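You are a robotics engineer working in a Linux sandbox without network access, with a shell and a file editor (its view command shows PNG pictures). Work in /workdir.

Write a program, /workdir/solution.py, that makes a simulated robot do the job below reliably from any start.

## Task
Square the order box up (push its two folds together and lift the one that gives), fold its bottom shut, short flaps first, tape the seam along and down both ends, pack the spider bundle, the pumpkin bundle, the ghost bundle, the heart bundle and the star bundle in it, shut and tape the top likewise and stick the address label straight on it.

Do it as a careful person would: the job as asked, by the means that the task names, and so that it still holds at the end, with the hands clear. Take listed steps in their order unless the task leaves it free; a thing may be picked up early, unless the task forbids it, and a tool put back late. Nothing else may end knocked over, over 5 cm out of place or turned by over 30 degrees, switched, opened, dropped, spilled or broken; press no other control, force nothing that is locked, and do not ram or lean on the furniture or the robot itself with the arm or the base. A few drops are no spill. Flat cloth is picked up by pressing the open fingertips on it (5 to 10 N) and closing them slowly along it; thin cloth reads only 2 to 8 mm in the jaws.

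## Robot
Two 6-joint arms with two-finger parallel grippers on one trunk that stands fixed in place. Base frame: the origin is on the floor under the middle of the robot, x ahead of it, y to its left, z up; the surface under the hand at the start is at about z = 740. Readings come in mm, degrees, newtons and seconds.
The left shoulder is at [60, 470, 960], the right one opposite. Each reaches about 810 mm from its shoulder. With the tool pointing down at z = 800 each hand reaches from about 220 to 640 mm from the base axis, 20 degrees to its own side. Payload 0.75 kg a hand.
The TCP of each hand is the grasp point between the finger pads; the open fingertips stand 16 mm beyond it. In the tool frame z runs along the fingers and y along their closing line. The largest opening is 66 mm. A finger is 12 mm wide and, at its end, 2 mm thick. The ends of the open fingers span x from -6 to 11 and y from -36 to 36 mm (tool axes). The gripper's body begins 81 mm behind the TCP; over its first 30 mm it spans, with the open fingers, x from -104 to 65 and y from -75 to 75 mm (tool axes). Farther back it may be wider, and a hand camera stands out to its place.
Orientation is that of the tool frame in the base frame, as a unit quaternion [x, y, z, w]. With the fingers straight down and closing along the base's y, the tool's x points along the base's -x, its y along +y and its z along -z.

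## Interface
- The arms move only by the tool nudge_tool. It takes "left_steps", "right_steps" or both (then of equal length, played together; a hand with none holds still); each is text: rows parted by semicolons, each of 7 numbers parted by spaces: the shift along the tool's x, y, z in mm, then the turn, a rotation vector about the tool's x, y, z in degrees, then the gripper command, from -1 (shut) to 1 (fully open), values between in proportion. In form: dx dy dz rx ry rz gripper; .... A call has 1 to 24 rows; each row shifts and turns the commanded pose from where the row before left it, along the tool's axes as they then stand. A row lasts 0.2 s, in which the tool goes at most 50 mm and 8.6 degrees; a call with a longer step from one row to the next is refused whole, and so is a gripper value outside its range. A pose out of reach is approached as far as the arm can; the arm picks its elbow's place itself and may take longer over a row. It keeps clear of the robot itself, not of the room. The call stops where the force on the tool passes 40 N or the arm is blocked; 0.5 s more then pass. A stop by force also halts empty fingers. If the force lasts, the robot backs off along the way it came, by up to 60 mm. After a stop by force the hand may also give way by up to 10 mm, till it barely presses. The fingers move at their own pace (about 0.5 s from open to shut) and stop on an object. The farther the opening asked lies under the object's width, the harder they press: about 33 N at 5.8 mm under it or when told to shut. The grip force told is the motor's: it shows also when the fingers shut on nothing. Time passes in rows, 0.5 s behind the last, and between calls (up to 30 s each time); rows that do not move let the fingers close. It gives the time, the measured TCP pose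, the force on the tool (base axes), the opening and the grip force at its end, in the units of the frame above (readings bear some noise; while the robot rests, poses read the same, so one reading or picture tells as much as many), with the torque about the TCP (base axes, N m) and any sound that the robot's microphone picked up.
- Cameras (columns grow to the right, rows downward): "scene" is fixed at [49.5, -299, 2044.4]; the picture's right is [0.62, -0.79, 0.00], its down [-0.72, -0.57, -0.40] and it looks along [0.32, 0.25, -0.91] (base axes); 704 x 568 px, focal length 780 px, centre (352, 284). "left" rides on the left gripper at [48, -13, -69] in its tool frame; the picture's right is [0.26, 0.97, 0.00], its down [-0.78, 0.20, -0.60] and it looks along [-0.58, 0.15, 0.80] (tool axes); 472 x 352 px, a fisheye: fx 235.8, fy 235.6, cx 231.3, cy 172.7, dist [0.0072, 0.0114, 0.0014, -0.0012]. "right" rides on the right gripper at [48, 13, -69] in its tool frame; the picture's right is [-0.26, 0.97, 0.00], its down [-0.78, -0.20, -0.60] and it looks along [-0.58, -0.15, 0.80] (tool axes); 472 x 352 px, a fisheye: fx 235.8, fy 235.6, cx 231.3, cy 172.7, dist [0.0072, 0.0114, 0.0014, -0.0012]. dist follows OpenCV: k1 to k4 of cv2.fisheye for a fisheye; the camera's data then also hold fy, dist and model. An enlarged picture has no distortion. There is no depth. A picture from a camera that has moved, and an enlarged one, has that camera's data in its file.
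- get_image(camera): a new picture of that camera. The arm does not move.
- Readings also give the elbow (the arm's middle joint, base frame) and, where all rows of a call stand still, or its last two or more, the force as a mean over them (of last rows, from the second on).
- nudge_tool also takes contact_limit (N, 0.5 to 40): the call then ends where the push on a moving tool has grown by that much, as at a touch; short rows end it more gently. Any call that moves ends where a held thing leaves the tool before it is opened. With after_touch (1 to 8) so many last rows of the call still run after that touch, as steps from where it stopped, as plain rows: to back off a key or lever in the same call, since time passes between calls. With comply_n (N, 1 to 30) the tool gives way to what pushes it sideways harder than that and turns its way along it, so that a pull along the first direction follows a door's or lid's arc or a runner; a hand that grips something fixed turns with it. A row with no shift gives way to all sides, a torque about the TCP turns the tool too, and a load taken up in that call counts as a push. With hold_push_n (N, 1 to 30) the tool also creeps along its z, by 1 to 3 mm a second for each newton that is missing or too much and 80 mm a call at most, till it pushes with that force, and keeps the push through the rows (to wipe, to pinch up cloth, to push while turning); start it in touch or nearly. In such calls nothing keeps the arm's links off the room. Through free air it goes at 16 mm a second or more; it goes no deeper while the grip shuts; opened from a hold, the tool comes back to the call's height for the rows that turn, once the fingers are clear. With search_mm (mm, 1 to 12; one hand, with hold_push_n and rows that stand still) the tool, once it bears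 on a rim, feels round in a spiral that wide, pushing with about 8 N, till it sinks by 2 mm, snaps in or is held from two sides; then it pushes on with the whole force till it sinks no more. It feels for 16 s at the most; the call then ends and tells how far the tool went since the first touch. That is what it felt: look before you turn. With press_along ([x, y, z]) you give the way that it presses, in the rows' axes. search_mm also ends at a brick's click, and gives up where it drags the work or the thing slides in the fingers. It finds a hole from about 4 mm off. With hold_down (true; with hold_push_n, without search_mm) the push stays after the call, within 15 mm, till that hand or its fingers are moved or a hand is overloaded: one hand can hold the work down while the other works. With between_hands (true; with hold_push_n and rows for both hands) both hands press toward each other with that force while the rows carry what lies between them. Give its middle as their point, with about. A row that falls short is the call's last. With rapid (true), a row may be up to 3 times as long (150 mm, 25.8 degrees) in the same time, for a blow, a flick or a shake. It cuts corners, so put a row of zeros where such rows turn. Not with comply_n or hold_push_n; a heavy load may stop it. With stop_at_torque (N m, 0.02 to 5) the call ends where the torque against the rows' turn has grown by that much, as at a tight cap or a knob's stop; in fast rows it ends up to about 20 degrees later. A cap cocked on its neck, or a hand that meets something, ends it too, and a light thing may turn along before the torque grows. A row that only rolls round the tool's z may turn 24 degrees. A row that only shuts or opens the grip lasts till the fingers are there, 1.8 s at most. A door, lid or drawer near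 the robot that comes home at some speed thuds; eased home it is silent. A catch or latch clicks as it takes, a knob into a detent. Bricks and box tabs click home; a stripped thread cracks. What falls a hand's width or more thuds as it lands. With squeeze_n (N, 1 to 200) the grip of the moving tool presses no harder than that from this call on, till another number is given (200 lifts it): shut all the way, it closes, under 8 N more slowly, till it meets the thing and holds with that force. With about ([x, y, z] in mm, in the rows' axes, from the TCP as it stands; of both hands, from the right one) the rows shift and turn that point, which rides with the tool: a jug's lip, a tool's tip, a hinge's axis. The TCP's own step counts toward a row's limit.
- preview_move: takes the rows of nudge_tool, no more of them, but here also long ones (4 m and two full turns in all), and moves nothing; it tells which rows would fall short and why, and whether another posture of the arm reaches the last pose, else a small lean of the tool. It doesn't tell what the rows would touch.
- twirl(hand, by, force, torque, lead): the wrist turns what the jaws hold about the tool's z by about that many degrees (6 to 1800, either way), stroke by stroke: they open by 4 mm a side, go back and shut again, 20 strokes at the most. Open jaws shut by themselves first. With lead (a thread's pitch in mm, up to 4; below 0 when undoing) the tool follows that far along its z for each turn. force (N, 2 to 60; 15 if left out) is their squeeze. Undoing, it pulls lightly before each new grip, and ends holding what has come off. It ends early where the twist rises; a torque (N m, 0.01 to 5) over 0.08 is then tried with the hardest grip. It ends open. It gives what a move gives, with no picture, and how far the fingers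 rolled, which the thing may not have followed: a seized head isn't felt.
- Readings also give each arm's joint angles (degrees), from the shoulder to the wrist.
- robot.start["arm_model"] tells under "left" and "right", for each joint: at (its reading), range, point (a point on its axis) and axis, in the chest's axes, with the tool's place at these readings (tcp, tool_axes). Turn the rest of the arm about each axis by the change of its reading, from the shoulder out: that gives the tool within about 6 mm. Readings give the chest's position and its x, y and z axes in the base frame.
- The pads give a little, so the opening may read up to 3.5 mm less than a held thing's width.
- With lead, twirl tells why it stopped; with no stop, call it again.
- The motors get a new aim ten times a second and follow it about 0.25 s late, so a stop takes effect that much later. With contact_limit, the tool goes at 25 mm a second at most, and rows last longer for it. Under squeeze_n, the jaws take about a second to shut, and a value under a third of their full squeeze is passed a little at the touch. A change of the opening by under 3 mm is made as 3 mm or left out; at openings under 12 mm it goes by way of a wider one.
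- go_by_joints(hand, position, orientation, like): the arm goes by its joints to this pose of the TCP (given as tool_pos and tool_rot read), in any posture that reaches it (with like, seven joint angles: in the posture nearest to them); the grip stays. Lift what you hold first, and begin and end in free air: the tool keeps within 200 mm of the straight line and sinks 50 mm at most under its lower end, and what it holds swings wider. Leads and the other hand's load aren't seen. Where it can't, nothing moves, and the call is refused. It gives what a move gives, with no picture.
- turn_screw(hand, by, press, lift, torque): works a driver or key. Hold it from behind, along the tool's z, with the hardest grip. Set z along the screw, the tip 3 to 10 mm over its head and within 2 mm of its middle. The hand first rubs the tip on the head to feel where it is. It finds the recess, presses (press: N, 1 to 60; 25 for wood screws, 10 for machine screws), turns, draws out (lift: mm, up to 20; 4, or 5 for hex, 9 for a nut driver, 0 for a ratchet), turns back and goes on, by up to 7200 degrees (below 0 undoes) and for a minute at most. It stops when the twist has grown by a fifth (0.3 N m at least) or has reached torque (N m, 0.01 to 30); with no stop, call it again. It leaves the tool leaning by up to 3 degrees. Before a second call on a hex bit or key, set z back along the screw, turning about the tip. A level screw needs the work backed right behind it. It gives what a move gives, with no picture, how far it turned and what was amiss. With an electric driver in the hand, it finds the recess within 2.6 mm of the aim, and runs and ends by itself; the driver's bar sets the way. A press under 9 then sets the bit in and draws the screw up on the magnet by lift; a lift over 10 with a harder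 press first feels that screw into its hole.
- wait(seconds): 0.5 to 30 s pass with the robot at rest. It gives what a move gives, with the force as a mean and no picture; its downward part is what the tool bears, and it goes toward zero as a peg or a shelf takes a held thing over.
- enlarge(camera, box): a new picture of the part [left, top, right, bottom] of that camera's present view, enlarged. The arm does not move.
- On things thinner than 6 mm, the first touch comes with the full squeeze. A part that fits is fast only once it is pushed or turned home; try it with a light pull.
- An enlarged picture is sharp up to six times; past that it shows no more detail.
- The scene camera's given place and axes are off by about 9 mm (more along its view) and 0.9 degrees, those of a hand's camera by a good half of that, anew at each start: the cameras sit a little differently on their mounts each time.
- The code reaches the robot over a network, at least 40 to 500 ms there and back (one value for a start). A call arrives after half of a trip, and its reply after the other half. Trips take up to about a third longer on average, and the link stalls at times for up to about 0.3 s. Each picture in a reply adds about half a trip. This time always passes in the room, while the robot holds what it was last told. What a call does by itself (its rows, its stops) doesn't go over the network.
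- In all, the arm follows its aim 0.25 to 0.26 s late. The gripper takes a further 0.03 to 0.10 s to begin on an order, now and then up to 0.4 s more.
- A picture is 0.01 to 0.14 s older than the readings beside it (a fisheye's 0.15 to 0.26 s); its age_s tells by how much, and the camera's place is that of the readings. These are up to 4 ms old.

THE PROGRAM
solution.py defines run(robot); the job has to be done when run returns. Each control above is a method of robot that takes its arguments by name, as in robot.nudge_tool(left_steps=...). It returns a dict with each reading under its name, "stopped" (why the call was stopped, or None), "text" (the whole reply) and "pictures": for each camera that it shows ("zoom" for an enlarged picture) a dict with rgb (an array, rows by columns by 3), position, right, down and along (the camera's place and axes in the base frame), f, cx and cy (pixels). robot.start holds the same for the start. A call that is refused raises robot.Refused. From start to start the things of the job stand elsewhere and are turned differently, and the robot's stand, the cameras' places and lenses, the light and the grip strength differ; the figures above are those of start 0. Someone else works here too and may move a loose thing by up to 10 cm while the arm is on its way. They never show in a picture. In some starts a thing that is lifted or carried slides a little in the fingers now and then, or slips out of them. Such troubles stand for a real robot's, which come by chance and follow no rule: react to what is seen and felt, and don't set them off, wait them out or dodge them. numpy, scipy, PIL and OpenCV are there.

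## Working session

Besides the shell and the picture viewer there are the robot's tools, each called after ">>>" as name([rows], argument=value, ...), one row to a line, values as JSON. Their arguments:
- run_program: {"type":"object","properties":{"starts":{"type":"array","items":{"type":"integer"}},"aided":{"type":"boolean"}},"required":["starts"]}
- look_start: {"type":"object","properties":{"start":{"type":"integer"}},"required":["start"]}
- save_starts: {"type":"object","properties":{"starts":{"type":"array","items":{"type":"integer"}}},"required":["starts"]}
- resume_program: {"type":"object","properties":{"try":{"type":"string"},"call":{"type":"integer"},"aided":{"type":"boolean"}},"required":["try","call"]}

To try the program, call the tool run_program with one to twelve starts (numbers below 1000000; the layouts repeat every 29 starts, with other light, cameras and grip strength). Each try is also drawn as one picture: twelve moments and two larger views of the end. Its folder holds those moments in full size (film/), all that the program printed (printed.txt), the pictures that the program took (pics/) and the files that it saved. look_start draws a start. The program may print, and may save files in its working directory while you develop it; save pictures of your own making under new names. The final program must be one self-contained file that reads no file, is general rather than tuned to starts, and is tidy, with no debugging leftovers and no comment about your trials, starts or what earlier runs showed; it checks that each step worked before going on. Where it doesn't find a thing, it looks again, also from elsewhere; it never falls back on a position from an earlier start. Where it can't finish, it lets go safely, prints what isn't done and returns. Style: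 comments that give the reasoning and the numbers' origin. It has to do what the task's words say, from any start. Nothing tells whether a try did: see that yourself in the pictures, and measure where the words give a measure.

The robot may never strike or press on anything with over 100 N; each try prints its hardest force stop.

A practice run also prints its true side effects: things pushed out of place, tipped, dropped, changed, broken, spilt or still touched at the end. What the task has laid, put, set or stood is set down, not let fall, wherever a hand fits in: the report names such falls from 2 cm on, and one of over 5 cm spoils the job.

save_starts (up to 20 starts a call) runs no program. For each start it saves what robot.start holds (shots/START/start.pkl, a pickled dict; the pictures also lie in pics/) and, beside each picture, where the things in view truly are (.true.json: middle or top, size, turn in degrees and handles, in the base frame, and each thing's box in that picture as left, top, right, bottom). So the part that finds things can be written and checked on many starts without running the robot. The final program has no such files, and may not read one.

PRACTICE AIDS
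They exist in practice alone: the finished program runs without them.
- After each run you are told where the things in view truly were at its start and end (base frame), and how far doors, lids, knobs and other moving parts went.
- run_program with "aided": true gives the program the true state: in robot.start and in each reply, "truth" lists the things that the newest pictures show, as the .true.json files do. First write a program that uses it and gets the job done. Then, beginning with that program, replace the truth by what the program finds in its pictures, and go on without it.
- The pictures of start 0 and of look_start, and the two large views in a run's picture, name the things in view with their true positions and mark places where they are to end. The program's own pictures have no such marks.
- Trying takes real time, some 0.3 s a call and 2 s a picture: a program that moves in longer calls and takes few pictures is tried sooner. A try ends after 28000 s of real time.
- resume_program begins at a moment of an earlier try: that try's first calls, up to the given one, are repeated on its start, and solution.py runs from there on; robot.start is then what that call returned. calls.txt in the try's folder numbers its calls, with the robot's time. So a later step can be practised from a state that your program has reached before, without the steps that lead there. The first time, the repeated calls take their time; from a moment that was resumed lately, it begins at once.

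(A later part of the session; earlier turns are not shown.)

>>> run_program(starts=[37,43,48,55,29,33,35,42,45,49,51,54], aided=true)

```text
start 37: the program ran to its end; ended at 2514 s after 1380 calls; force stops 0; side effects: none; picture: runs/082_start37/film.png
truly, at the start (base frame, mm): spider bundle middle [534.0, 93.0, 769.0], turned -91.0 degrees; order box inside top [415.0, -198.0, 818.0], turned -120.0 degrees; pumpkin bundle middle [442.0, 141.0, 769.0], turned -91.0 degrees; ghost bundle middle [441.0, 47.0, 769.0], turned -91.0 degrees; heart bundle middle [347.0, 141.0, 769.0], turned -91.0 degrees; star bundle middle [346.0, 47.0, 769.0], turned -91.0 degrees; address label middle [639.0, -380.0, 815.0], turned -88.0 degrees; order box left bottom flap middle [398.0, -147.0, 748.0], turned to 0.0 degrees (shut 90.0, open 0.0); order box front bottom flap middle [377.0, -175.0, 742.0], turned to 0.0 degrees (shut 90.0, open 0.0); order box left wall middle [467.0, -187.0, 748.0], turned to 2.0 degrees (shut 90.0, open 0.0); order box back bottom flap middle [301.0, -304.0, 751.0], turned to 0.0 degrees (shut 90.0, open 0.0); order box back wall middle [373.0, -347.0, 751.0], turned to 178.0 degrees (shut 90.0, open 0.0); order picking board middle [439.0, 94.0, 747.0], turned -91.0 degrees; order box left top flap middle [536.0, -228.0, 748.0], turned to 0.0 degrees (shut 90.0, open 0.0); order box front top flap middle [521.0, -260.0, 742.0], turned to 0.0 degrees (shut 90.0, open 0.0); order box back top flap middle [445.0, -389.0, 751.0], turned to 0.0 degrees (shut 90.0, open 0.0)
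truly, at the end (base frame, mm): order box middle [367.0, -69.0, 787.0], turned -31.0 degrees; order box inside top [327.0, -135.0, 748.0], turned -31.0 degrees; address label middle [346.0, -103.0, 835.0], turned 59.0 degrees; red tape gun middle [505.0, -578.0, 769.0], turned 9.0 degrees; folded orange t-shirt middle [480.0, -834.0, 771.0], turned -89.0 degrees; folded orange t-shirt middle [490.0, -830.0, 750.0], turned -91.0 degrees; lock ring middle [603.0, 610.0, 758.0], turned -90.0 degrees; mounting parts board middle [600.0, 645.0, 757.0], turned -90.0 degrees
truly, parts that move: order box left bottom flap turns from 90 (shut) to 0 (open) degrees: 0 at the start, -39.4 to 142.3 on the way, 89.7 at the end; order box front bottom flap turns from 90 (shut) to 0 (open) degrees: 0 at the start, -0.2 to 90.4 on the way, 90 at the end; order box left wall turns from 90 (shut) to 0 (open) degrees: 2 at the start, 2 to 135 on the way, 89.3 at the end; order box back bottom flap turns from 90 (shut) to 0 (open) degrees: 0 at the start, -5.4 to 90.4 on the way, 90 at the end; order box back wall turns from 90 (shut) to 0 (open) degrees: 178 at the start, 45 to 178 on the way, 90.7 at the end; order box left top flap turns from 90 (shut) to 0 (open) degrees: 0 at the start, -25.1 to 131.6 on the way, 90 at the end; order box front top flap turns from 90 (shut) to 0 (open) degrees: 0 at the start, -3.5 to 90.3 on the way, 90.3 at the end; order box back top flap turns from 90 (shut) to 0 (open) degrees: 0 at the start, -0.8 to 90.3 on the way, 89.6 at the end
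A short stretch of the tape may not have taken.
DONE

start 43: the program ran to its end; ended at 1606 s after 801 calls; force stops 0; side effects: none; picture: runs/082_start43/film.png
truly, at the start (base frame, mm): spider bundle middle [592.0, 190.0, 769.0], turned -89.0 degrees; order box inside top [443.0, -61.0, 818.0], turned -95.0 degrees; pumpkin bundle middle [499.0, 235.0, 769.0], turned -89.0 degrees; ghost bundle middle [501.0, 141.0, 769.0], turned -89.0 degrees; heart bundle middle [404.0, 233.0, 769.0], turned -89.0 degrees; star bundle middle [406.0, 139.0, 769.0], turned -89.0 degrees; address label middle [665.0, -283.0, 815.0], turned -90.0 degrees; order box back bottom flap middle [387.0, -207.0, 751.0], turned to 0.0 degrees (shut 90.0, open 0.0); order box front bottom flap middle [399.0, -57.0, 742.0], turned to 0.0 degrees (shut 90.0, open 0.0); order box left bottom flap middle [406.0, -23.0, 748.0], turned to 0.0 degrees (shut 90.0, open 0.0); order picking board middle [497.0, 188.0, 747.0], turned -89.0 degrees; order box back wall middle [470.0, -214.0, 751.0], turned to 178.0 degrees (shut 90.0, open 0.0); order box left wall middle [486.0, -29.0, 748.0], turned to 2.0 degrees (shut 90.0, open 0.0); dust cap middle [585.0, 360.0, 760.0], turned -90.0 degrees; order box left top flap middle [566.0, -36.0, 748.0], turned to 0.0 degrees (shut 90.0, open 0.0); order box back top flap middle [554.0, -221.0, 751.0], turned to 0.0 degrees (shut 90.0, open 0.0)
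truly, at the end (base frame, mm): order box middle [467.0, -37.0, 787.0], turned -54.0 degrees; order box inside top [405.0, -82.0, 748.0], turned -54.0 degrees; address label middle [436.0, -61.0, 835.0], turned 37.0 degrees; folded orange t-shirt middle [530.0, -735.0, 771.0], turned -89.0 degrees; folded orange t-shirt middle [540.0, -731.0, 750.0], turned -91.0 degrees; air coupler middle [585.0, 710.0, 770.0], turned -90.0 degrees; red tape gun middle [526.0, -449.0, 769.0], turned -10.0 degrees; red dot pointer middle [585.0, 780.0, 772.0], turned -90.0 degrees
truly, parts that move: order box back bottom flap turns from 90 (shut) to 0 (open) degrees: 0 at the start, -6.7 to 90.4 on the way, 90 at the end; order box front bottom flap turns from 90 (shut) to 0 (open) degrees: 0 at the start, -1 to 90.4 on the way, 90.1 at the end; order box left bottom flap turns from 90 (shut) to 0 (open) degrees: 0 at the start, -39.3 to 141.7 on the way, 89.8 at the end; order box back wall turns from 90 (shut) to 0 (open) degrees: 178 at the start, 45 to 178 on the way, 90.8 at the end; order box left wall turns from 90 (shut) to 0 (open) degrees: 2 at the start, 2 to 135 on the way, 89.2 at the end; order box left top flap turns from 90 (shut) to 0 (open) degrees: 0 at the start, -25.1 to 131.6 on the way, 90 at the end; order box back top flap turns from 90 (shut) to 0 (open) degrees: 0 at the start, 0 to 90.3 on the way, 89.6 at the end; order box front top flap turns from 90 (shut) to 0 (open) degrees: 0 at the start, -3.4 to 90.3 on the way, 90.3 at the end
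DONE

start 48: the program ran to its end; ended at 1862 s after 990 calls; force stops 0; side effects: none; picture: runs/082_start48/film.png
truly, at the start (base frame, mm): spider bundle middle [544.0, 229.0, 769.0], turned -97.0 degrees; order box inside top [424.0, -8.0, 818.0], turned -91.0 degrees; pumpkin bundle middle [459.0, 287.0, 769.0], turned -97.0 degrees; ghost bundle middle [446.0, 194.0, 769.0], turned -97.0 degrees; heart bundle middle [364.0, 299.0, 769.0], turned -97.0 degrees; star bundle middle [352.0, 206.0, 769.0], turned -97.0 degrees; address label middle [654.0, -234.0, 815.0], turned -113.0 degrees; order box back bottom flap middle [377.0, -157.0, 751.0], turned to 0.0 degrees (shut 90.0, open 0.0); order box front bottom flap middle [379.0, -8.0, 742.0], turned to 0.0 degrees (shut 90.0, open 0.0); order box left bottom flap middle [384.0, 28.0, 748.0], turned to 0.0 degrees (shut 90.0, open 0.0); order box back wall middle [461.0, -159.0, 751.0], turned to 178.0 degrees (shut 90.0, open 0.0); order box left wall middle [464.0, 26.0, 748.0], turned to 2.0 degrees (shut 90.0, open 0.0); order picking board middle [450.0, 241.0, 747.0], turned -97.0 degrees; order box back top flap middle [544.0, -160.0, 751.0], turned to 0.0 degrees (shut 90.0, open 0.0); order box front top flap middle [547.0, -10.0, 742.0], turned to 0.0 degrees (shut 90.0, open 0.0); order box left top flap middle [544.0, 25.0, 748.0], turned to 0.0 degrees (shut 90.0, open 0.0)
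truly, at the end (base frame, mm): order box middle [407.0, -27.0, 787.0], turned -46.0 degrees; address label middle [376.0, -50.0, 836.0], turned 44.0 degrees; folded orange t-shirt middle [480.0, -685.0, 771.0], turned -89.0 degrees; folded orange t-shirt middle [490.0, -681.0, 750.0], turned -91.0 degrees; spacer ring middle [535.0, 480.0, 764.0], turned -90.0 degrees
truly, parts that move: order box back bottom flap turns from 90 (shut) to 0 (open) degrees: 0 at the start, -5.1 to 90.4 on the way, 90.1 at the end; order box front bottom flap turns from 90 (shut) to 0 (open) degrees: 0 at the start, -0.3 to 90.4 on the way, 90 at the end; order box left bottom flap turns from 90 (shut) to 0 (open) degrees: 0 at the start, -35.8 to 141.1 on the way, 89.7 at the end; order box back wall turns from 90 (shut) to 0 (open) degrees: 178 at the start, 45 to 178 on the way, 90.6 at the end; order box left wall turns from 90 (shut) to 0 (open) degrees: 2 at the start, 2 to 135 on the way, 89.4 at the end; order box back top flap turns from 90 (shut) to 0 (open) degrees: 0 at the start, -0.2 to 90.4 on the way, 89.7 at the end; order box front top flap turns from 90 (shut) to 0 (open) degrees: 0 at the start, -0.7 to 90.4 on the way, 90.3 at the end; order box left top flap turns from 90 (shut) to 0 (open) degrees: 0 at the start, -23.7 to 131.7 on the way, 90 at the end
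DONE

start 55: the program ran to its end; ended at 1732 s after 942 calls; force stops 0; side effects: none; picture: runs/082_start55/film.png
truly, at the start (base frame, mm): order box middle [433.0, -142.0, 742.0], turned -97.0 degrees; spider bundle middle [386.0, 107.0, 769.0], turned 105.0 degrees; order box inside top [394.0, -137.0, 818.0], turned -97.0 degrees; pumpkin bundle middle [487.0, 85.0, 769.0], turned 105.0 degrees; ghost bundle middle [463.0, 176.0, 769.0], turned 105.0 degrees; heart bundle middle [579.0, 109.0, 769.0], turned 105.0 degrees; star bundle middle [555.0, 200.0, 769.0], turned 105.0 degrees; address label middle [629.0, -367.0, 815.0], turned -77.0 degrees; order picking board middle [478.0, 131.0, 747.0], turned 105.0 degrees; dust cap middle [535.0, 310.0, 760.0], turned -90.0 degrees; order box front bottom flap middle [350.0, -132.0, 742.0], turned to 0.0 degrees (shut 90.0, open 0.0); order box left bottom flap middle [358.0, -97.0, 748.0], turned to 0.0 degrees (shut 90.0, open 0.0); spacer ring middle [535.0, 380.0, 764.0], turned -90.0 degrees; order box back bottom flap middle [331.0, -280.0, 751.0], turned to 0.0 degrees (shut 90.0, open 0.0); focus lens middle [600.0, 310.0, 763.0], turned -90.0 degrees; order box left wall middle [437.0, -107.0, 748.0], turned to 2.0 degrees (shut 90.0, open 0.0)
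truly, at the end (base frame, mm): order box middle [425.0, -61.0, 787.0], turned -39.0 degrees; order box inside top [377.0, -121.0, 748.0], turned -39.0 degrees; address label middle [401.0, -92.0, 835.0], turned 51.0 degrees; folded orange t-shirt middle [480.0, -784.0, 771.0], turned -89.0 degrees; red tape gun middle [469.0, -529.0, 769.0], turned 1.0 degrees; folded orange t-shirt middle [490.0, -780.0, 750.0], turned -91.0 degrees; mounting parts board middle [600.0, 695.0, 757.0], turned -90.0 degrees
truly, parts that move: order box front bottom flap turns from 90 (shut) to 0 (open) degrees: 0 at the start, -1.6 to 90.5 on the way, 90 at the end; order box left bottom flap turns from 90 (shut) to 0 (open) degrees: 0 at the start, -39.6 to 140.8 on the way, 89.8 at the end; order box back bottom flap turns from 90 (shut) to 0 (open) degrees: 0 at the start, -5.8 to 90.5 on the way, 90 at the end; order box left wall turns from 90 (shut) to 0 (open) degrees: 2 at the start, 2 to 99.9 on the way, 88.8 at the end; order box back wall turns from 90 (shut) to 0 (open) degrees: 178 at the start, 45 to 178 on the way, 91.2 at the end; order box left top flap turns from 90 (shut) to 0 (open) degrees: 0 at the start, -22.4 to 131.6 on the way, 90 at the end; order box front top flap turns from 90 (shut) to 0 (open) degrees: 0 at the start, -0.2 to 90.3 on the way, 90.3 at the end; order box back top flap turns from 90 (shut) to 0 (open) degrees: 0 at the start, -1.2 to 90.3 on the way, 89.8 at the end
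DONE

start 29: the program ran to its end; ended at 1598 s after 871 calls; force stops 0; side effects: none; picture: runs/082_start29/film.png
truly, at the start (base frame, mm): order box middle [457.0, -23.0, 742.0], turned -78.0 degrees; spider bundle middle [563.0, 216.0, 769.0], turned -96.0 degrees; order box inside top [418.0, -32.0, 818.0], turned -78.0 degrees; pumpkin bundle middle [477.0, 272.0, 769.0], turned -96.0 degrees; ghost bundle middle [466.0, 179.0, 769.0], turned -96.0 degrees; heart bundle middle [382.0, 283.0, 769.0], turned -96.0 degrees; star bundle middle [372.0, 189.0, 769.0], turned -96.0 degrees; address label middle [652.0, -268.0, 815.0], turned -90.0 degrees; order box left bottom flap middle [371.0, -6.0, 748.0], turned to 0.0 degrees (shut 90.0, open 0.0); order box front bottom flap middle [375.0, -41.0, 742.0], turned to 0.0 degrees (shut 90.0, open 0.0); order box left wall middle [449.0, 11.0, 748.0], turned to 2.0 degrees (shut 90.0, open 0.0); order box back bottom flap middle [407.0, -188.0, 751.0], turned to 0.0 degrees (shut 90.0, open 0.0); order picking board middle [468.0, 226.0, 747.0], turned -96.0 degrees; order box back wall middle [489.0, -170.0, 751.0], turned to 178.0 degrees (shut 90.0, open 0.0); order box left top flap middle [527.0, 28.0, 748.0], turned to 0.0 degrees (shut 90.0, open 0.0); order box front top flap middle [538.0, -5.0, 742.0], turned to 0.0 degrees (shut 90.0, open 0.0)
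truly, at the end (base frame, mm): order box middle [444.0, -38.0, 787.0], turned -52.0 degrees; order box inside top [383.0, -85.0, 748.0], turned -52.0 degrees; address label middle [412.0, -63.0, 835.0], turned 38.0 degrees; folded orange t-shirt middle [480.0, -685.0, 771.0], turned -89.0 degrees; folded orange t-shirt middle [490.0, -681.0, 750.0], turned -91.0 degrees; red tape gun middle [444.0, -391.0, 769.0], turned -9.0 degrees; spacer ring middle [535.0, 480.0, 764.0], turned -90.0 degrees
truly, parts that move: order box left bottom flap turns from 90 (shut) to 0 (open) degrees: 0 at the start, -39.4 to 140.7 on the way, 89.8 at the end; order box front bottom flap turns from 90 (shut) to 0 (open) degrees: 0 at the start, -1.5 to 90.4 on the way, 90 at the end; order box left wall turns from 90 (shut) to 0 (open) degrees: 2 at the start, 2 to 135 on the way, 89.2 at the end; order box back bottom flap turns from 90 (shut) to 0 (open) degrees: 0 at the start, -6.6 to 90.4 on the way, 90 at the end; order box back wall turns from 90 (shut) to 0 (open) degrees: 178 at the start, 45 to 178 on the way, 90.8 at the end; order box left top flap turns from 90 (shut) to 0 (open) degrees: 0 at the start, -23.9 to 131.7 on the way, 90 at the end; order box front top flap turns from 90 (shut) to 0 (open) degrees: 0 at the start, -0.5 to 90.3 on the way, 90.3 at the end; order box back top flap turns from 90 (shut) to 0 (open) degrees: 0 at the start, -0.1 to 90.3 on the way, 89.7 at the end
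DONE

start 33: the program ran to its end; ended at 1629 s after 780 calls; force stops 0; side effects: none; picture: runs/082_start33/film.png
truly, at the start (base frame, mm): order box middle [472.0, -90.0, 742.0], turned -110.0 degrees; spider bundle middle [540.0, 195.0, 769.0], turned -90.0 degrees; order box inside top [435.0, -77.0, 818.0], turned -110.0 degrees; pumpkin bundle middle [448.0, 242.0, 769.0], turned -90.0 degrees; ghost bundle middle [448.0, 148.0, 769.0], turned -90.0 degrees; heart bundle middle [353.0, 242.0, 769.0], turned -90.0 degrees; star bundle middle [353.0, 148.0, 769.0], turned -90.0 degrees; address label middle [647.0, -310.0, 815.0], turned -60.0 degrees; order picking board middle [445.0, 195.0, 747.0], turned -90.0 degrees; order box back bottom flap middle [342.0, -203.0, 751.0], turned to 0.0 degrees (shut 90.0, open 0.0); order box front bottom flap middle [393.0, -62.0, 742.0], turned to 0.0 degrees (shut 90.0, open 0.0); order box back wall middle [421.0, -232.0, 751.0], turned to 178.0 degrees (shut 90.0, open 0.0); order box left bottom flap middle [408.0, -30.0, 748.0], turned to 0.0 degrees (shut 90.0, open 0.0); order box left wall middle [484.0, -57.0, 748.0], turned to 2.0 degrees (shut 90.0, open 0.0); dust cap middle [535.0, 360.0, 760.0], turned -90.0 degrees; order box back top flap middle [500.0, -260.0, 751.0], turned to 0.0 degrees (shut 90.0, open 0.0)
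truly, at the end (base frame, mm): order box middle [457.0, -61.0, 787.0], turned -56.0 degrees; address label middle [425.0, -83.0, 835.0], turned 34.0 degrees; folded orange t-shirt middle [480.0, -735.0, 771.0], turned -89.0 degrees; folded orange t-shirt middle [490.0, -731.0, 750.0], turned -91.0 degrees; red tape gun middle [442.0, -490.0, 769.0], turned 3.0 degrees; spacer ring middle [535.0, 430.0, 764.0], turned -90.0 degrees
truly, parts that move: order box back bottom flap turns from 90 (shut) to 0 (open) degrees: 0 at the start, -7.4 to 90.4 on the way, 90 at the end; order box front bottom flap turns from 90 (shut) to 0 (open) degrees: 0 at the start, -0.9 to 90.4 on the way, 90 at the end; order box back wall turns from 90 (shut) to 0 (open) degrees: 178 at the start, 45 to 178 on the way, 90.8 at the end; order box left bottom flap turns from 90 (shut) to 0 (open) degrees: 0 at the start, -38.2 to 140.7 on the way, 89.8 at the end; order box left wall turns from 90 (shut) to 0 (open) degrees: 2 at the start, 2 to 135 on the way, 89.2 at the end; order box back top flap turns from 90 (shut) to 0 (open) degrees: 0 at the start, 0 to 90.4 on the way, 89.6 at the end; order box front top flap turns from 90 (shut) to 0 (open) degrees: 0 at the start, -0.6 to 90.4 on the way, 90.3 at the end; order box left top flap turns from 90 (shut) to 0 (open) degrees: 0 at the start, -23.7 to 131.7 on the way, 90 at the end
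DONE

start 35: the program ran to its end; ended at 1705 s after 927 calls; force stops 0; side effects: none; picture: runs/082_start35/film.png
truly, at the start (base frame, mm): order box middle [438.0, -60.0, 742.0], turned -107.0 degrees; spider bundle middle [549.0, 191.0, 769.0], turned -89.0 degrees; order box inside top [400.0, -48.0, 818.0], turned -107.0 degrees; pumpkin bundle middle [457.0, 237.0, 769.0], turned -89.0 degrees; ghost bundle middle [458.0, 143.0, 769.0], turned -89.0 degrees; heart bundle middle [362.0, 236.0, 769.0], turned -89.0 degrees; star bundle middle [363.0, 142.0, 769.0], turned -89.0 degrees; address label middle [608.0, -302.0, 815.0], turned -87.0 degrees; order box front bottom flap middle [358.0, -35.0, 742.0], turned to 0.0 degrees (shut 90.0, open 0.0); order box left bottom flap middle [372.0, -2.0, 748.0], turned to 0.0 degrees (shut 90.0, open 0.0); order box back bottom flap middle [313.0, -178.0, 751.0], turned to 0.0 degrees (shut 90.0, open 0.0); order box left wall middle [448.0, -26.0, 748.0], turned to 2.0 degrees (shut 90.0, open 0.0); order box back wall middle [393.0, -203.0, 751.0], turned to 178.0 degrees (shut 90.0, open 0.0); order box left top flap middle [525.0, -50.0, 748.0], turned to 0.0 degrees (shut 90.0, open 0.0); order box front top flap middle [518.0, -84.0, 742.0], turned to 0.0 degrees (shut 90.0, open 0.0); order box back top flap middle [473.0, -228.0, 751.0], turned to 0.0 degrees (shut 90.0, open 0.0)
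truly, at the end (base frame, mm): order box middle [448.0, -26.0, 787.0], turned -52.0 degrees; order box inside top [387.0, -73.0, 748.0], turned -52.0 degrees; address label middle [417.0, -48.0, 836.0], turned 38.0 degrees; folded orange t-shirt middle [480.0, -735.0, 771.0], turned -89.0 degrees; folded orange t-shirt middle [490.0, -731.0, 750.0], turned -91.0 degrees; red tape gun middle [469.0, -486.0, 769.0], turned 14.0 degrees; air coupler middle [535.0, 710.0, 770.0], turned -90.0 degrees; red dot pointer middle [535.0, 780.0, 772.0], turned -90.0 degrees; lock ring middle [603.0, 710.0, 758.0], turned -90.0 degrees; spacer ring middle [535.0, 430.0, 764.0], turned -90.0 degrees; mounting parts board middle [600.0, 745.0, 757.0], turned -90.0 degrees
truly, parts that move: order box front bottom flap turns from 90 (shut) to 0 (open) degrees: 0 at the start, -0.4 to 90.4 on the way, 90 at the end; order box left bottom flap turns from 90 (shut) to 0 (open) degrees: 0 at the start, -39.3 to 140.8 on the way, 89.7 at the end; order box back bottom flap turns from 90 (shut) to 0 (open) degrees: 0 at the start, -5.8 to 90.4 on the way, 90.1 at the end; order box left wall turns from 90 (shut) to 0 (open) degrees: 2 at the start, 2 to 135 on the way, 89.3 at the end; order box back wall turns from 90 (shut) to 0 (open) degrees: 178 at the start, 45 to 178 on the way, 90.7 at the end; order box left top flap turns from 90 (shut) to 0 (open) degrees: 0 at the start, -23.3 to 131.7 on the way, 90 at the end; order box front top flap turns from 90 (shut) to 0 (open) degrees: 0 at the start, -0.1 to 90.3 on the way, 90.3 at the end; order box back top flap turns from 90 (shut) to 0 (open) degrees: 0 at the start, -0.9 to 90.3 on the way, 89.6 at the end
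DONE

start 42: the program ran to its end; ended at 2381 s after 1408 calls; force stops 0; side effects: none; picture: runs/082_start42/film.png
truly, at the start (base frame, mm): order box middle [496.0, -1.0, 742.0], turned -89.0 degrees; spider bundle middle [607.0, 237.0, 769.0], turned -91.0 degrees; order box inside top [457.0, -2.0, 818.0], turned -89.0 degrees; pumpkin bundle middle [516.0, 285.0, 769.0], turned -91.0 degrees; ghost bundle middle [514.0, 191.0, 769.0], turned -91.0 degrees; heart bundle middle [421.0, 287.0, 769.0], turned -91.0 degrees; star bundle middle [419.0, 193.0, 769.0], turned -91.0 degrees; address label middle [655.0, -239.0, 815.0], turned -103.0 degrees; order picking board middle [512.0, 238.0, 747.0], turned -91.0 degrees; order box front bottom flap middle [413.0, -2.0, 742.0], turned to 0.0 degrees (shut 90.0, open 0.0); order box left bottom flap middle [416.0, 33.0, 748.0], turned to 0.0 degrees (shut 90.0, open 0.0); order box back bottom flap middle [414.0, -152.0, 751.0], turned to 0.0 degrees (shut 90.0, open 0.0); dust cap middle [585.0, 410.0, 760.0], turned -90.0 degrees; order box left wall middle [496.0, 34.0, 748.0], turned to 2.0 degrees (shut 90.0, open 0.0); order box back wall middle [498.0, -151.0, 751.0], turned to 178.0 degrees (shut 90.0, open 0.0); spacer ring middle [585.0, 480.0, 764.0], turned -90.0 degrees
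truly, at the end (base frame, mm): order box middle [471.0, -15.0, 787.0], turned -59.0 degrees; address label middle [435.0, -34.0, 835.0], turned 31.0 degrees; folded orange t-shirt middle [530.0, -685.0, 771.0], turned -89.0 degrees; folded orange t-shirt middle [540.0, -681.0, 750.0], turned -91.0 degrees; spacer ring middle [585.0, 480.0, 764.0], turned -90.0 degrees
truly, parts that move: order box front bottom flap turns from 90 (shut) to 0 (open) degrees: 0 at the start, 0 to 90.3 on the way, 90 at the end; order box left bottom flap turns from 90 (shut) to 0 (open) degrees: 0 at the start, -37.4 to 141.3 on the way, 89.8 at the end; order box back bottom flap turns from 90 (shut) to 0 (open) degrees: 0 at the start, -5 to 90.3 on the way, 90.1 at the end; order box left wall turns from 90 (shut) to 0 (open) degrees: 2 at the start, 2 to 135 on the way, 89.3 at the end; order box back wall turns from 90 (shut) to 0 (open) degrees: 178 at the start, 45 to 178 on the way, 90.7 at the end; order box left top flap turns from 90 (shut) to 0 (open) degrees: 0 at the start, -23.8 to 131.6 on the way, 90 at the end; order box front top flap turns from 90 (shut) to 0 (open) degrees: 0 at the start, -0.1 to 90.3 on the way, 90.3 at the end; order box back top flap turns from 90 (shut) to 0 (open) degrees: 0 at the start, -1.1 to 90.3 on the way, 89.7 at the end
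A short stretch of the tape may not have taken.
DONE

start 45: the program ran to its end; ended at 2199 s after 1290 calls; force stops 0; side effects: none; picture: runs/082_start45/film.png
truly, at the start (base frame, mm): order box middle [445.0, -82.0, 742.0], turned -82.0 degrees; spider bundle middle [439.0, 152.0, 769.0], turned 103.0 degrees; order box inside top [406.0, -88.0, 818.0], turned -82.0 degrees; pumpkin bundle middle [539.0, 126.0, 769.0], turned 103.0 degrees; ghost bundle middle [518.0, 218.0, 769.0], turned 103.0 degrees; heart bundle middle [632.0, 148.0, 769.0], turned 103.0 degrees; star bundle middle [611.0, 239.0, 769.0], turned 103.0 degrees; address label middle [628.0, -279.0, 815.0], turned -91.0 degrees; order box left bottom flap middle [361.0, -59.0, 748.0], turned to 0.0 degrees (shut 90.0, open 0.0); order box front bottom flap middle [362.0, -94.0, 742.0], turned to 0.0 degrees (shut 90.0, open 0.0); order picking board middle [532.0, 173.0, 747.0], turned 103.0 degrees; order box left wall middle [440.0, -47.0, 748.0], turned to 2.0 degrees (shut 90.0, open 0.0); dust cap middle [535.0, 360.0, 760.0], turned -90.0 degrees; order box back bottom flap middle [383.0, -242.0, 751.0], turned to 0.0 degrees (shut 90.0, open 0.0); order box back wall middle [466.0, -231.0, 751.0], turned to 178.0 degrees (shut 90.0, open 0.0); spacer ring middle [535.0, 430.0, 764.0], turned -90.0 degrees
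truly, at the end (base frame, mm): order box middle [444.0, -49.0, 787.0], turned -53.0 degrees; order box inside top [383.0, -95.0, 748.0], turned -53.0 degrees; address label middle [413.0, -73.0, 835.0], turned 37.0 degrees; folded orange t-shirt middle [480.0, -736.0, 771.0], turned -90.0 degrees; folded orange t-shirt middle [490.0, -732.0, 750.0], turned -92.0 degrees; red tape gun middle [477.0, -516.0, 769.0], turned -22.0 degrees; spacer ring middle [535.0, 430.0, 764.0], turned -90.0 degrees
truly, parts that move: order box left bottom flap turns from 90 (shut) to 0 (open) degrees: 0 at the start, -38.1 to 140.8 on the way, 89.7 at the end; order box front bottom flap turns from 90 (shut) to 0 (open) degrees: 0 at the start, 0 to 90.4 on the way, 90 at the end; order box left wall turns from 90 (shut) to 0 (open) degrees: 2 at the start, 2 to 135 on the way, 89.2 at the end; order box back bottom flap turns from 90 (shut) to 0 (open) degrees: 0 at the start, -5.8 to 90.4 on the way, 90 at the end; order box back wall turns from 90 (shut) to 0 (open) degrees: 178 at the start, 45 to 178 on the way, 90.8 at the end; order box left top flap turns from 90 (shut) to 0 (open) degrees: 0 at the start, -23.2 to 131.6 on the way, 90 at the end; order box front top flap turns from 90 (shut) to 0 (open) degrees: 0 at the start, 0 to 90.3 on the way, 90.3 at the end; order box back top flap turns from 90 (shut) to 0 (open) degrees: 0 at the start, -0.6 to 90.3 on the way, 89.7 at the end
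DONE

start 49: the program ran to its end; ended at 1858 s after 876 calls; force stops 0; side effects: none; picture: runs/082_start49/film.png
truly, at the start (base frame, mm): order box middle [411.0, -187.0, 742.0], turned -113.0 degrees; spider bundle middle [531.0, 97.0, 769.0], turned -91.0 degrees; order box inside top [375.0, -172.0, 818.0], turned -113.0 degrees; pumpkin bundle middle [439.0, 145.0, 769.0], turned -91.0 degrees; ghost bundle middle [438.0, 51.0, 769.0], turned -91.0 degrees; heart bundle middle [344.0, 146.0, 769.0], turned -91.0 degrees; star bundle middle [343.0, 52.0, 769.0], turned -91.0 degrees; address label middle [579.0, -416.0, 815.0], turned -68.0 degrees; order box left bottom flap middle [351.0, -123.0, 748.0], turned to 0.0 degrees (shut 90.0, open 0.0); order box front bottom flap middle [334.0, -154.0, 742.0], turned to 0.0 degrees (shut 90.0, open 0.0); order box left wall middle [425.0, -155.0, 748.0], turned to 2.0 degrees (shut 90.0, open 0.0); order picking board middle [436.0, 98.0, 747.0], turned -91.0 degrees; order box back bottom flap middle [275.0, -292.0, 751.0], turned to 0.0 degrees (shut 90.0, open 0.0); order box back wall middle [353.0, -325.0, 751.0], turned to 178.0 degrees (shut 90.0, open 0.0); order box left top flap middle [498.0, -186.0, 748.0], turned to 0.0 degrees (shut 90.0, open 0.0); order box front top flap middle [488.0, -220.0, 742.0], turned to 0.0 degrees (shut 90.0, open 0.0)
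truly, at the end (base frame, mm): order box middle [376.0, -77.0, 787.0], turned -34.0 degrees; order box inside top [333.0, -140.0, 748.0], turned -34.0 degrees; address label middle [355.0, -108.0, 836.0], turned 56.0 degrees; air coupler middle [485.0, 610.0, 770.0], turned -90.0 degrees; red tape gun middle [444.0, -592.0, 769.0], turned 0.0 degrees; folded orange t-shirt middle [430.0, -835.0, 771.0], turned -89.0 degrees; folded orange t-shirt middle [440.0, -831.0, 750.0], turned -91.0 degrees; lock ring middle [553.0, 610.0, 758.0], turned -90.0 degrees; mounting parts board middle [550.0, 645.0, 757.0], turned -90.0 degrees; carriage plate middle [618.0, 645.0, 766.0], turned -90.0 degrees
truly, parts that move: order box left bottom flap turns from 90 (shut) to 0 (open) degrees: 0 at the start, -38.6 to 141.4 on the way, 89.8 at the end; order box front bottom flap turns from 90 (shut) to 0 (open) degrees: 0 at the start, -1.5 to 90.5 on the way, 90 at the end; order box left wall turns from 90 (shut) to 0 (open) degrees: 2 at the start, 2 to 135 on the way, 89.1 at the end; order box back bottom flap turns from 90 (shut) to 0 (open) degrees: 0 at the start, -6.4 to 90.4 on the way, 90 at the end; order box back wall turns from 90 (shut) to 0 (open) degrees: 178 at the start, 45 to 178 on the way, 90.9 at the end; order box left top flap turns from 90 (shut) to 0 (open) degrees: 0 at the start, -25.6 to 131.6 on the way, 90 at the end; order box front top flap turns from 90 (shut) to 0 (open) degrees: 0 at the start, -0.8 to 90.3 on the way, 90.3 at the end; order box back top flap turns from 90 (shut) to 0 (open) degrees: 0 at the start, 0 to 90.3 on the way, 89.6 at the end
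DONE

start 51: the program ran to its end; ended at 2182 s after 1273 calls; force stops 0; side effects: none; picture: runs/082_start51/film.png
truly, at the start (base frame, mm): spider bundle middle [318.0, 255.0, 769.0], turned 95.0 degrees; order box inside top [476.0, 29.0, 818.0], turned -118.0 degrees; pumpkin bundle middle [414.0, 217.0, 769.0], turned 95.0 degrees; ghost bundle middle [406.0, 310.0, 769.0], turned 95.0 degrees; heart bundle middle [509.0, 225.0, 769.0], turned 95.0 degrees; star bundle middle [500.0, 319.0, 769.0], turned 95.0 degrees; address label middle [614.0, -194.0, 815.0], turned -109.0 degrees; order box back bottom flap middle [367.0, -83.0, 751.0], turned to 0.0 degrees (shut 90.0, open 0.0); order picking board middle [413.0, 264.0, 747.0], turned 95.0 degrees; order box front bottom flap middle [437.0, 49.0, 742.0], turned to 0.0 degrees (shut 90.0, open 0.0); order box back wall middle [441.0, -122.0, 751.0], turned to 178.0 degrees (shut 90.0, open 0.0); order box left bottom flap middle [456.0, 78.0, 748.0], turned to 0.0 degrees (shut 90.0, open 0.0); order box left wall middle [527.0, 41.0, 748.0], turned to 2.0 degrees (shut 90.0, open 0.0); order box back top flap middle [515.0, -162.0, 751.0], turned to 0.0 degrees (shut 90.0, open 0.0); dust cap middle [535.0, 460.0, 760.0], turned -90.0 degrees; order box front top flap middle [585.0, -29.0, 742.0], turned to 0.0 degrees (shut 90.0, open 0.0)
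truly, at the end (base frame, mm): order box middle [389.0, 22.0, 787.0], turned -45.0 degrees; address label middle [363.0, -5.0, 835.0], turned 45.0 degrees; folded orange t-shirt middle [480.0, -635.0, 771.0], turned -89.0 degrees; folded orange t-shirt middle [490.0, -631.0, 750.0], turned -91.0 degrees; spacer ring middle [535.0, 530.0, 764.0], turned -90.0 degrees; dust cap middle [535.0, 460.0, 760.0], turned -90.0 degrees; red tape gun middle [462.0, -387.0, 769.0], turned -7.0 degrees; seal ring middle [600.0, 530.0, 763.0], turned -90.0 degrees
truly, parts that move: order box back bottom flap turns from 90 (shut) to 0 (open) degrees: 0 at the start, -7.6 to 90.4 on the way, 90 at the end; order box front bottom flap turns from 90 (shut) to 0 (open) degrees: 0 at the start, 0 to 90.4 on the way, 90 at the end; order box back wall turns from 90 (shut) to 0 (open) degrees: 178 at the start, 45 to 178 on the way, 90.7 at the end; order box left bottom flap turns from 90 (shut) to 0 (open) degrees: 0 at the start, -39.6 to 140 on the way, 89.7 at the end; order box left wall turns from 90 (shut) to 0 (open) degrees: 2 at the start, 2 to 135 on the way, 89.3 at the end; order box back top flap turns from 90 (shut) to 0 (open) degrees: 0 at the start, -2.4 to 90.3 on the way, 89.7 at the end; order box front top flap turns from 90 (shut) to 0 (open) degrees: 0 at the start, 0 to 90.3 on the way, 90.3 at the end; order box left top flap turns from 90 (shut) to 0 (open) degrees: 0 at the start, -23.4 to 131.6 on the way, 90 at the end
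DONE

start 54: the program ran to its end; ended at 1624 s after 897 calls; force stops 0; side effects: none; picture: runs/082_start54/film.png
truly, at the start (base frame, mm): spider bundle middle [481.0, 296.0, 769.0], turned -90.0 degrees; order box inside top [353.0, 62.0, 818.0], turned -114.0 degrees; pumpkin bundle middle [389.0, 343.0, 769.0], turned -90.0 degrees; ghost bundle middle [389.0, 249.0, 769.0], turned -90.0 degrees; heart bundle middle [294.0, 342.0, 769.0], turned -90.0 degrees; star bundle middle [294.0, 248.0, 769.0], turned -90.0 degrees; address label middle [569.0, -200.0, 815.0], turned -100.0 degrees; order box back bottom flap middle [252.0, -58.0, 751.0], turned to 0.0 degrees (shut 90.0, open 0.0); order box front bottom flap middle [312.0, 80.0, 742.0], turned to 0.0 degrees (shut 90.0, open 0.0); order box back wall middle [328.0, -91.0, 751.0], turned to 178.0 degrees (shut 90.0, open 0.0); order box left bottom flap middle [330.0, 110.0, 748.0], turned to 0.0 degrees (shut 90.0, open 0.0); order box left wall middle [403.0, 78.0, 748.0], turned to 2.0 degrees (shut 90.0, open 0.0); order box back top flap middle [405.0, -125.0, 751.0], turned to 0.0 degrees (shut 90.0, open 0.0); order box front top flap middle [466.0, 12.0, 742.0], turned to 0.0 degrees (shut 90.0, open 0.0); order box left top flap middle [476.0, 46.0, 748.0], turned to 0.0 degrees (shut 90.0, open 0.0); order picking board middle [386.0, 296.0, 747.0], turned -90.0 degrees
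truly, at the end (base frame, mm): order box middle [396.0, 4.0, 787.0], turned -60.0 degrees; address label middle [366.0, -16.0, 835.0], turned 30.0 degrees; folded orange t-shirt middle [430.0, -635.0, 771.0], turned -89.0 degrees; folded orange t-shirt middle [440.0, -631.0, 750.0], turned -91.0 degrees; spacer ring middle [485.0, 530.0, 764.0], turned -90.0 degrees; dust cap middle [485.0, 460.0, 760.0], turned -90.0 degrees; seal ring middle [550.0, 530.0, 763.0], turned -90.0 degrees; red tape gun middle [432.0, -372.0, 769.0], turned 1.0 degrees; lens parts board middle [550.0, 495.0, 751.0], turned -90.0 degrees; focus lens middle [550.0, 460.0, 763.0], turned -90.0 degrees
truly, parts that move: order box back bottom flap turns from 90 (shut) to 0 (open) degrees: 0 at the start, -8.4 to 90.5 on the way, 90.1 at the end; order box front bottom flap turns from 90 (shut) to 0 (open) degrees: 0 at the start, -0.3 to 90.5 on the way, 90.1 at the end; order box back wall turns from 90 (shut) to 0 (open) degrees: 178 at the start, 45 to 178 on the way, 90.6 at the end; order box left bottom flap turns from 90 (shut) to 0 (open) degrees: 0 at the start, -41 to 139.3 on the way, 89.8 at the end; order box left wall turns from 90 (shut) to 0 (open) degrees: 2 at the start, 2 to 135 on the way, 89.4 at the end; order box back top flap turns from 90 (shut) to 0 (open) degrees: 0 at the start, -0.4 to 90.3 on the way, 89.7 at the end; order box front top flap turns from 90 (shut) to 0 (open) degrees: 0 at the start, -1 to 90.3 on the way, 90.3 at the end; order box left top flap turns from 90 (shut) to 0 (open) degrees: 0 at the start, -24.1 to 131.6 on the way, 90 at the end
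DONE
```

```bash
cd /workdir; for d in runs/082_start*; do echo "== $d"; grep -E "trying again|taping again|FAILED|STOP|found |thud|===== (4|12)|^[0-9]+ tape " $d/log.txt | grep -v "^[0-9]* tape \[" | cut -c1-170; done
```

```text
== runs/082_start29
182 ===== 4 tape the bottom
566 ===== 12 tape the top
694 no tape; trying again {(-31, -7), (-56, -31)}
704 found [ 403.6 -108.5  -33.9] {'lying': False, 'shear': np.float64(90.72129192065174), 'flaps': array([87.7, 90. , 88.8, 90. ]), 'far_flaps': 90}
== runs/082_start33
176 ===== 4 tape the bottom
369 a finger has landed on the pumpkin bundle; trying again ['attempt', 'stow', 'take_bundle']
385 found [ 418.9 -169.8  -90.1] {'lying': False, 'shear': np.float64(92.54373999529184), 'flaps': array([0.4, 0.1, 0.7, 0.7]), 'far_flaps': 90}
608 ===== 12 tape the top
== runs/082_start35
175 ===== 4 tape the bottom
281 no tape; trying again {(-31, -7), (-16, -35), (-56, -31), (-35, -60)}
291 found [363.6 -97.5 -37. ] {'lying': False, 'shear': np.float64(88.4416444719143), 'flaps': array([84.8, 90. , 87.2, 90. ]), 'far_flaps': 0.0}
538 the ghost bundle is not where it was; trying again ['attempt', 'hand_over', 'take_bundle']
555 found [ 382.1 -162.1 -110.7] {'lying': False, 'shear': np.float64(91.03761566610893), 'flaps': array([ 1. ,  1.1,  0.5, -9.7]), 'far_flaps': 90}
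750 ===== 12 tape the top
== runs/082_start37
179 ===== 4 tape the bottom
315 no tape; trying again {(-31, -7), (-56, -31)}
326 found [ 376.2 -147.6  -26.8] {'lying': False, 'shear': np.float64(87.9285954474825), 'flaps': array([86.2, 90. , 89.9, 89.9]), 'far_flaps': 0.0}
457 no tape; trying again {(-31, -7), (-16, -35), (-56, -31)}
468 found [ 377.1 -145.3  -26.3] {'lying': False, 'shear': np.float64(88.2585665728697), 'flaps': array([85.6, 90. , 90.4, 89.9]), 'far_flaps': 0.0}
595 no tape; trying again {(-31, -7), (-16, -35), (-56, -31)}
606 found [ 377.8 -145.4  -25.7] {'lying': False, 'shear': np.float64(88.50561633416494), 'flaps': array([84.8, 90. , 90.4, 89.8]), 'far_flaps': 0.0}
737 no tape; trying again {(-31, -7), (-16, -35), (-56, -31)}
748 found [ 379.1 -145.1  -25.4] {'lying': False, 'shear': np.float64(88.64556740858995), 'flaps': array([85.4, 90. , 90.3, 89.8]), 'far_flaps': 0.0}
881 no tape; trying again {(-31, -7), (-16, -35), (-56, -31)}
892 found [ 380.7 -144.6  -24.7] {'lying': False, 'shear': np.float64(88.7604558846309), 'flaps': array([86.2, 90. , 90.4, 89.8]), 'far_flaps': 0.0}
1202 ===== 12 tape the top
== runs/082_start42
173 ===== 4 tape the bottom
325 no tape; trying again {(-31, -7), (-16, -35), (-56, -31)}
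335 found [ 395.2 -109.5  -33.7] {'lying': False, 'shear': np.float64(87.52797658556509), 'flaps': array([85.7, 90. , 90.2, 89.8]), 'far_flaps': 0.0}
473 no tape; trying again {(-31, -7), (-16, -35), (-56, -31)}
483 found [ 394.7 -109.9  -33.4] {'lying': False, 'shear': np.float64(87.78950348003863), 'flaps': array([85.2, 90. , 90.1, 89.8]), 'far_flaps': 0.0}
621 no tape; trying again {(-31, -7), (-16, -35), (-56, -31)}
631 found [ 395.6 -111.1  -33.1] {'lying': False, 'shear': np.float64(88.10349511322228), 'flaps': array([85.7, 90. , 90.2, 89.8]), 'far_flaps': 0.0}
769 no tape; trying again {(-31, -7), (-16, -35), (-56, -31)}
779 found [ 396.6 -111.9  -32.9] {'lying': False, 'shear': np.float64(88.24579557759458), 'flaps': array([84.8, 90. , 90.5, 89.9]), 'far_flaps': 0.0}
916 no tape; trying again {(-31, -7), (-16, -35), (-56, -31)}
927 found [ 398.1 -113.7  -32.7] {'lying': False, 'shear': np.float64(88.54170928481959), 'flaps': array([85.1, 90. , 90.3, 89.8]), 'far_flaps': 0.0}
1243 ===== 12 tape the top
== runs/082_start43
176 ===== 4 tape the bottom
618 ===== 12 tape the top
== runs/082_start45
177 ===== 4 tape the bottom
308 no tape; trying again {(-31, -7), (-16, -35), (-56, -31)}
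318 found [345.3 -93.9 -37. ] {'lying': False, 'shear': np.float64(87.24461620023288), 'flaps': array([90.2, 90. , 88. , 90. ]), 'far_flaps': 0.0}
729 ===== 12 tape the top
865 no tape; trying again {(-31, -7), (-16, -35), (-56, -31), (-35, -60)}
875 found [404.2 -99.3 -35.3] {'lying': False, 'shear': np.float64(91.11129257806581), 'flaps': array([91.2, 90. , 90.3, 89.7]), 'far_flaps': 90}
996 no tape; trying again {(-31, -7), (-16, -35), (-56, -31), (-35, -60)}
1006 found [403.8 -98.6 -35.1] {'lying': False, 'shear': np.float64(91.17461385467593), 'flaps': array([90.6, 90. , 90.4, 89.8]), 'far_flaps': 90}
1117 no tape; trying again {(-31, -7), (-16, -35), (-56, -31), (-35, -60)}
1127 found [404.3 -99.5 -35.2] {'lying': False, 'shear': np.float64(91.21695333374345), 'flaps': array([92.1, 90. , 90. , 90.1]), 'far_flaps': 90}
== runs/082_start48
171 ===== 4 tape the bottom
409 the fingers have missed the ghost bundle; trying again ['attempt', 'hand_over', 'take_bundle']
426 found [ 338.6 -169.5  -98.4] {'lying': False, 'shear': np.float64(92.89476397276026), 'flaps': array([ 0.5,  0.3,  1.4, -0.9]), 'far_flaps': 90}
535   STOP stopped in row 3 (right hand): the held thing left the tool; the commanded pose is now the measured one
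535 stopped in row 3 (right hand): the held thing left the tool; the commanded pose is now the measured one; trying again ['attempt', 'stow', 'approach']
548 found [ 338.9 -169.8  -98.3] {'lying': False, 'shear': np.float64(92.83447025371852), 'flaps': array([-0.1,  0.9,  0.4,  0.9]), 'far_flaps': 90}
669 ===== 12 tape the top
803 no tape; trying again {(-31, -7), (-16, -35), (-56, -31), (-35, -60)}
813 found [ 381.1 -115.4  -42. ] {'lying': False, 'shear': np.float64(91.49267132092876), 'flaps': array([83.4, 90. , 88.9, 90. ]), 'far_flaps': 90}
== runs/082_start49
181 ===== 4 tape the bottom
516   STOP stopped in row 5 (left hand): the held thing left the tool; the commanded pose is now the measured one
516 stopped in row 5 (left hand): the held thing left the tool; the commanded pose is now the measured one; trying again ['attempt', 'hand_over', 'take_bundle']
528 found [ 442.7 -185.3  -91.4] {'lying': False, 'shear': np.float64(92.64049547471924), 'flaps': array([ 2.1,  1.1,  1.1, -2.2]), 'far_flaps': 90}
692 ===== 12 tape the top
== runs/082_start51
175 ===== 4 tape the bottom
307 no tape; trying again {(-31, -7), (-16, -35), (-56, -31)}
317 found [334.6 -89.9 -38.3] {'lying': False, 'shear': np.float64(87.80499075259203), 'flaps': array([85.6, 90. , 87.3, 90.1]), 'far_flaps': 0.0}
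398   STOP stopped in row 4 (right hand): the arm was blocked; the commanded pose is now the measured one
398 stopped in row 4 (right hand): the arm was blocked; the commanded pose is now the measured one; taping again ['tape_left_end', 'press_end', 'lead_roller']
418 no tape; trying again {(-31, -7), (-16, -35), (-56, -31)}
428 found [333.8 -90.9 -38.1] {'lying': False, 'shear': np.float64(87.94639832878572), 'flaps': array([86.2, 90. , 87. , 90.1]), 'far_flaps': 0.0}
554 no tape; trying again {(-31, -7), (-16, -35), (-56, -31)}
564 found [333.5 -93.3 -37.4] {'lying': False, 'shear': np.float64(87.94173073780294), 'flaps': array([85.6, 90. , 87. , 90.1]), 'far_flaps': 0.0}
698 no tape; trying again {(-31, -7), (-16, -35), (-56, -31)}
708 found [333.3 -94.4 -37.3] {'lying': False, 'shear': np.float64(88.29981900203168), 'flaps': array([86.1, 90. , 90.3, 90. ]), 'far_flaps': 0.0}
1102 ===== 12 tape the top
== runs/082_start54
174 ===== 4 tape the bottom
314 a finger has landed on the spider bundle; trying again ['attempt', 'hand_over', 'take_bundle']
329 found [ 356.6 -168.2  -99.2] {'lying': False, 'shear': np.float64(91.68550436709307), 'flaps': array([  0.3, -11.2,   1.2,  -0.9]), 'far_flaps': 90}
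590 ===== 12 tape the top
710 no tape; trying again {(-31, -7), (-16, -35), (-56, -31), (-35, -60)}
720 found [ 363.4 -139.2  -42. ] {'lying': False, 'shear': np.float64(91.25158921060563), 'flaps': array([87.8, 90. , 90.1, 90. ]), 'far_flaps': 90}
== runs/082_start55
72 the fold did not give; trying again ['attempt', 'open_folds']
90 found [ 394.5 -189.1  -96.8] {'lying': True, 'shear': np.float64(1.9221473729468073), 'flaps': array([ 1.6,  0.2, -1.6,  1.3]), 'far_flaps': 0.0}
225 ===== 4 tape the bottom
349 no tape; trying again {(-31, -7), (-56, -31)}
359 found [ 339.4 -113.3  -41.9] {'lying': False, 'shear': np.float64(88.51763843453205), 'flaps': array([86.2, 90. , 87.5, 90. ]), 'far_flaps': 0.0}
771 ===== 12 tape the top
```

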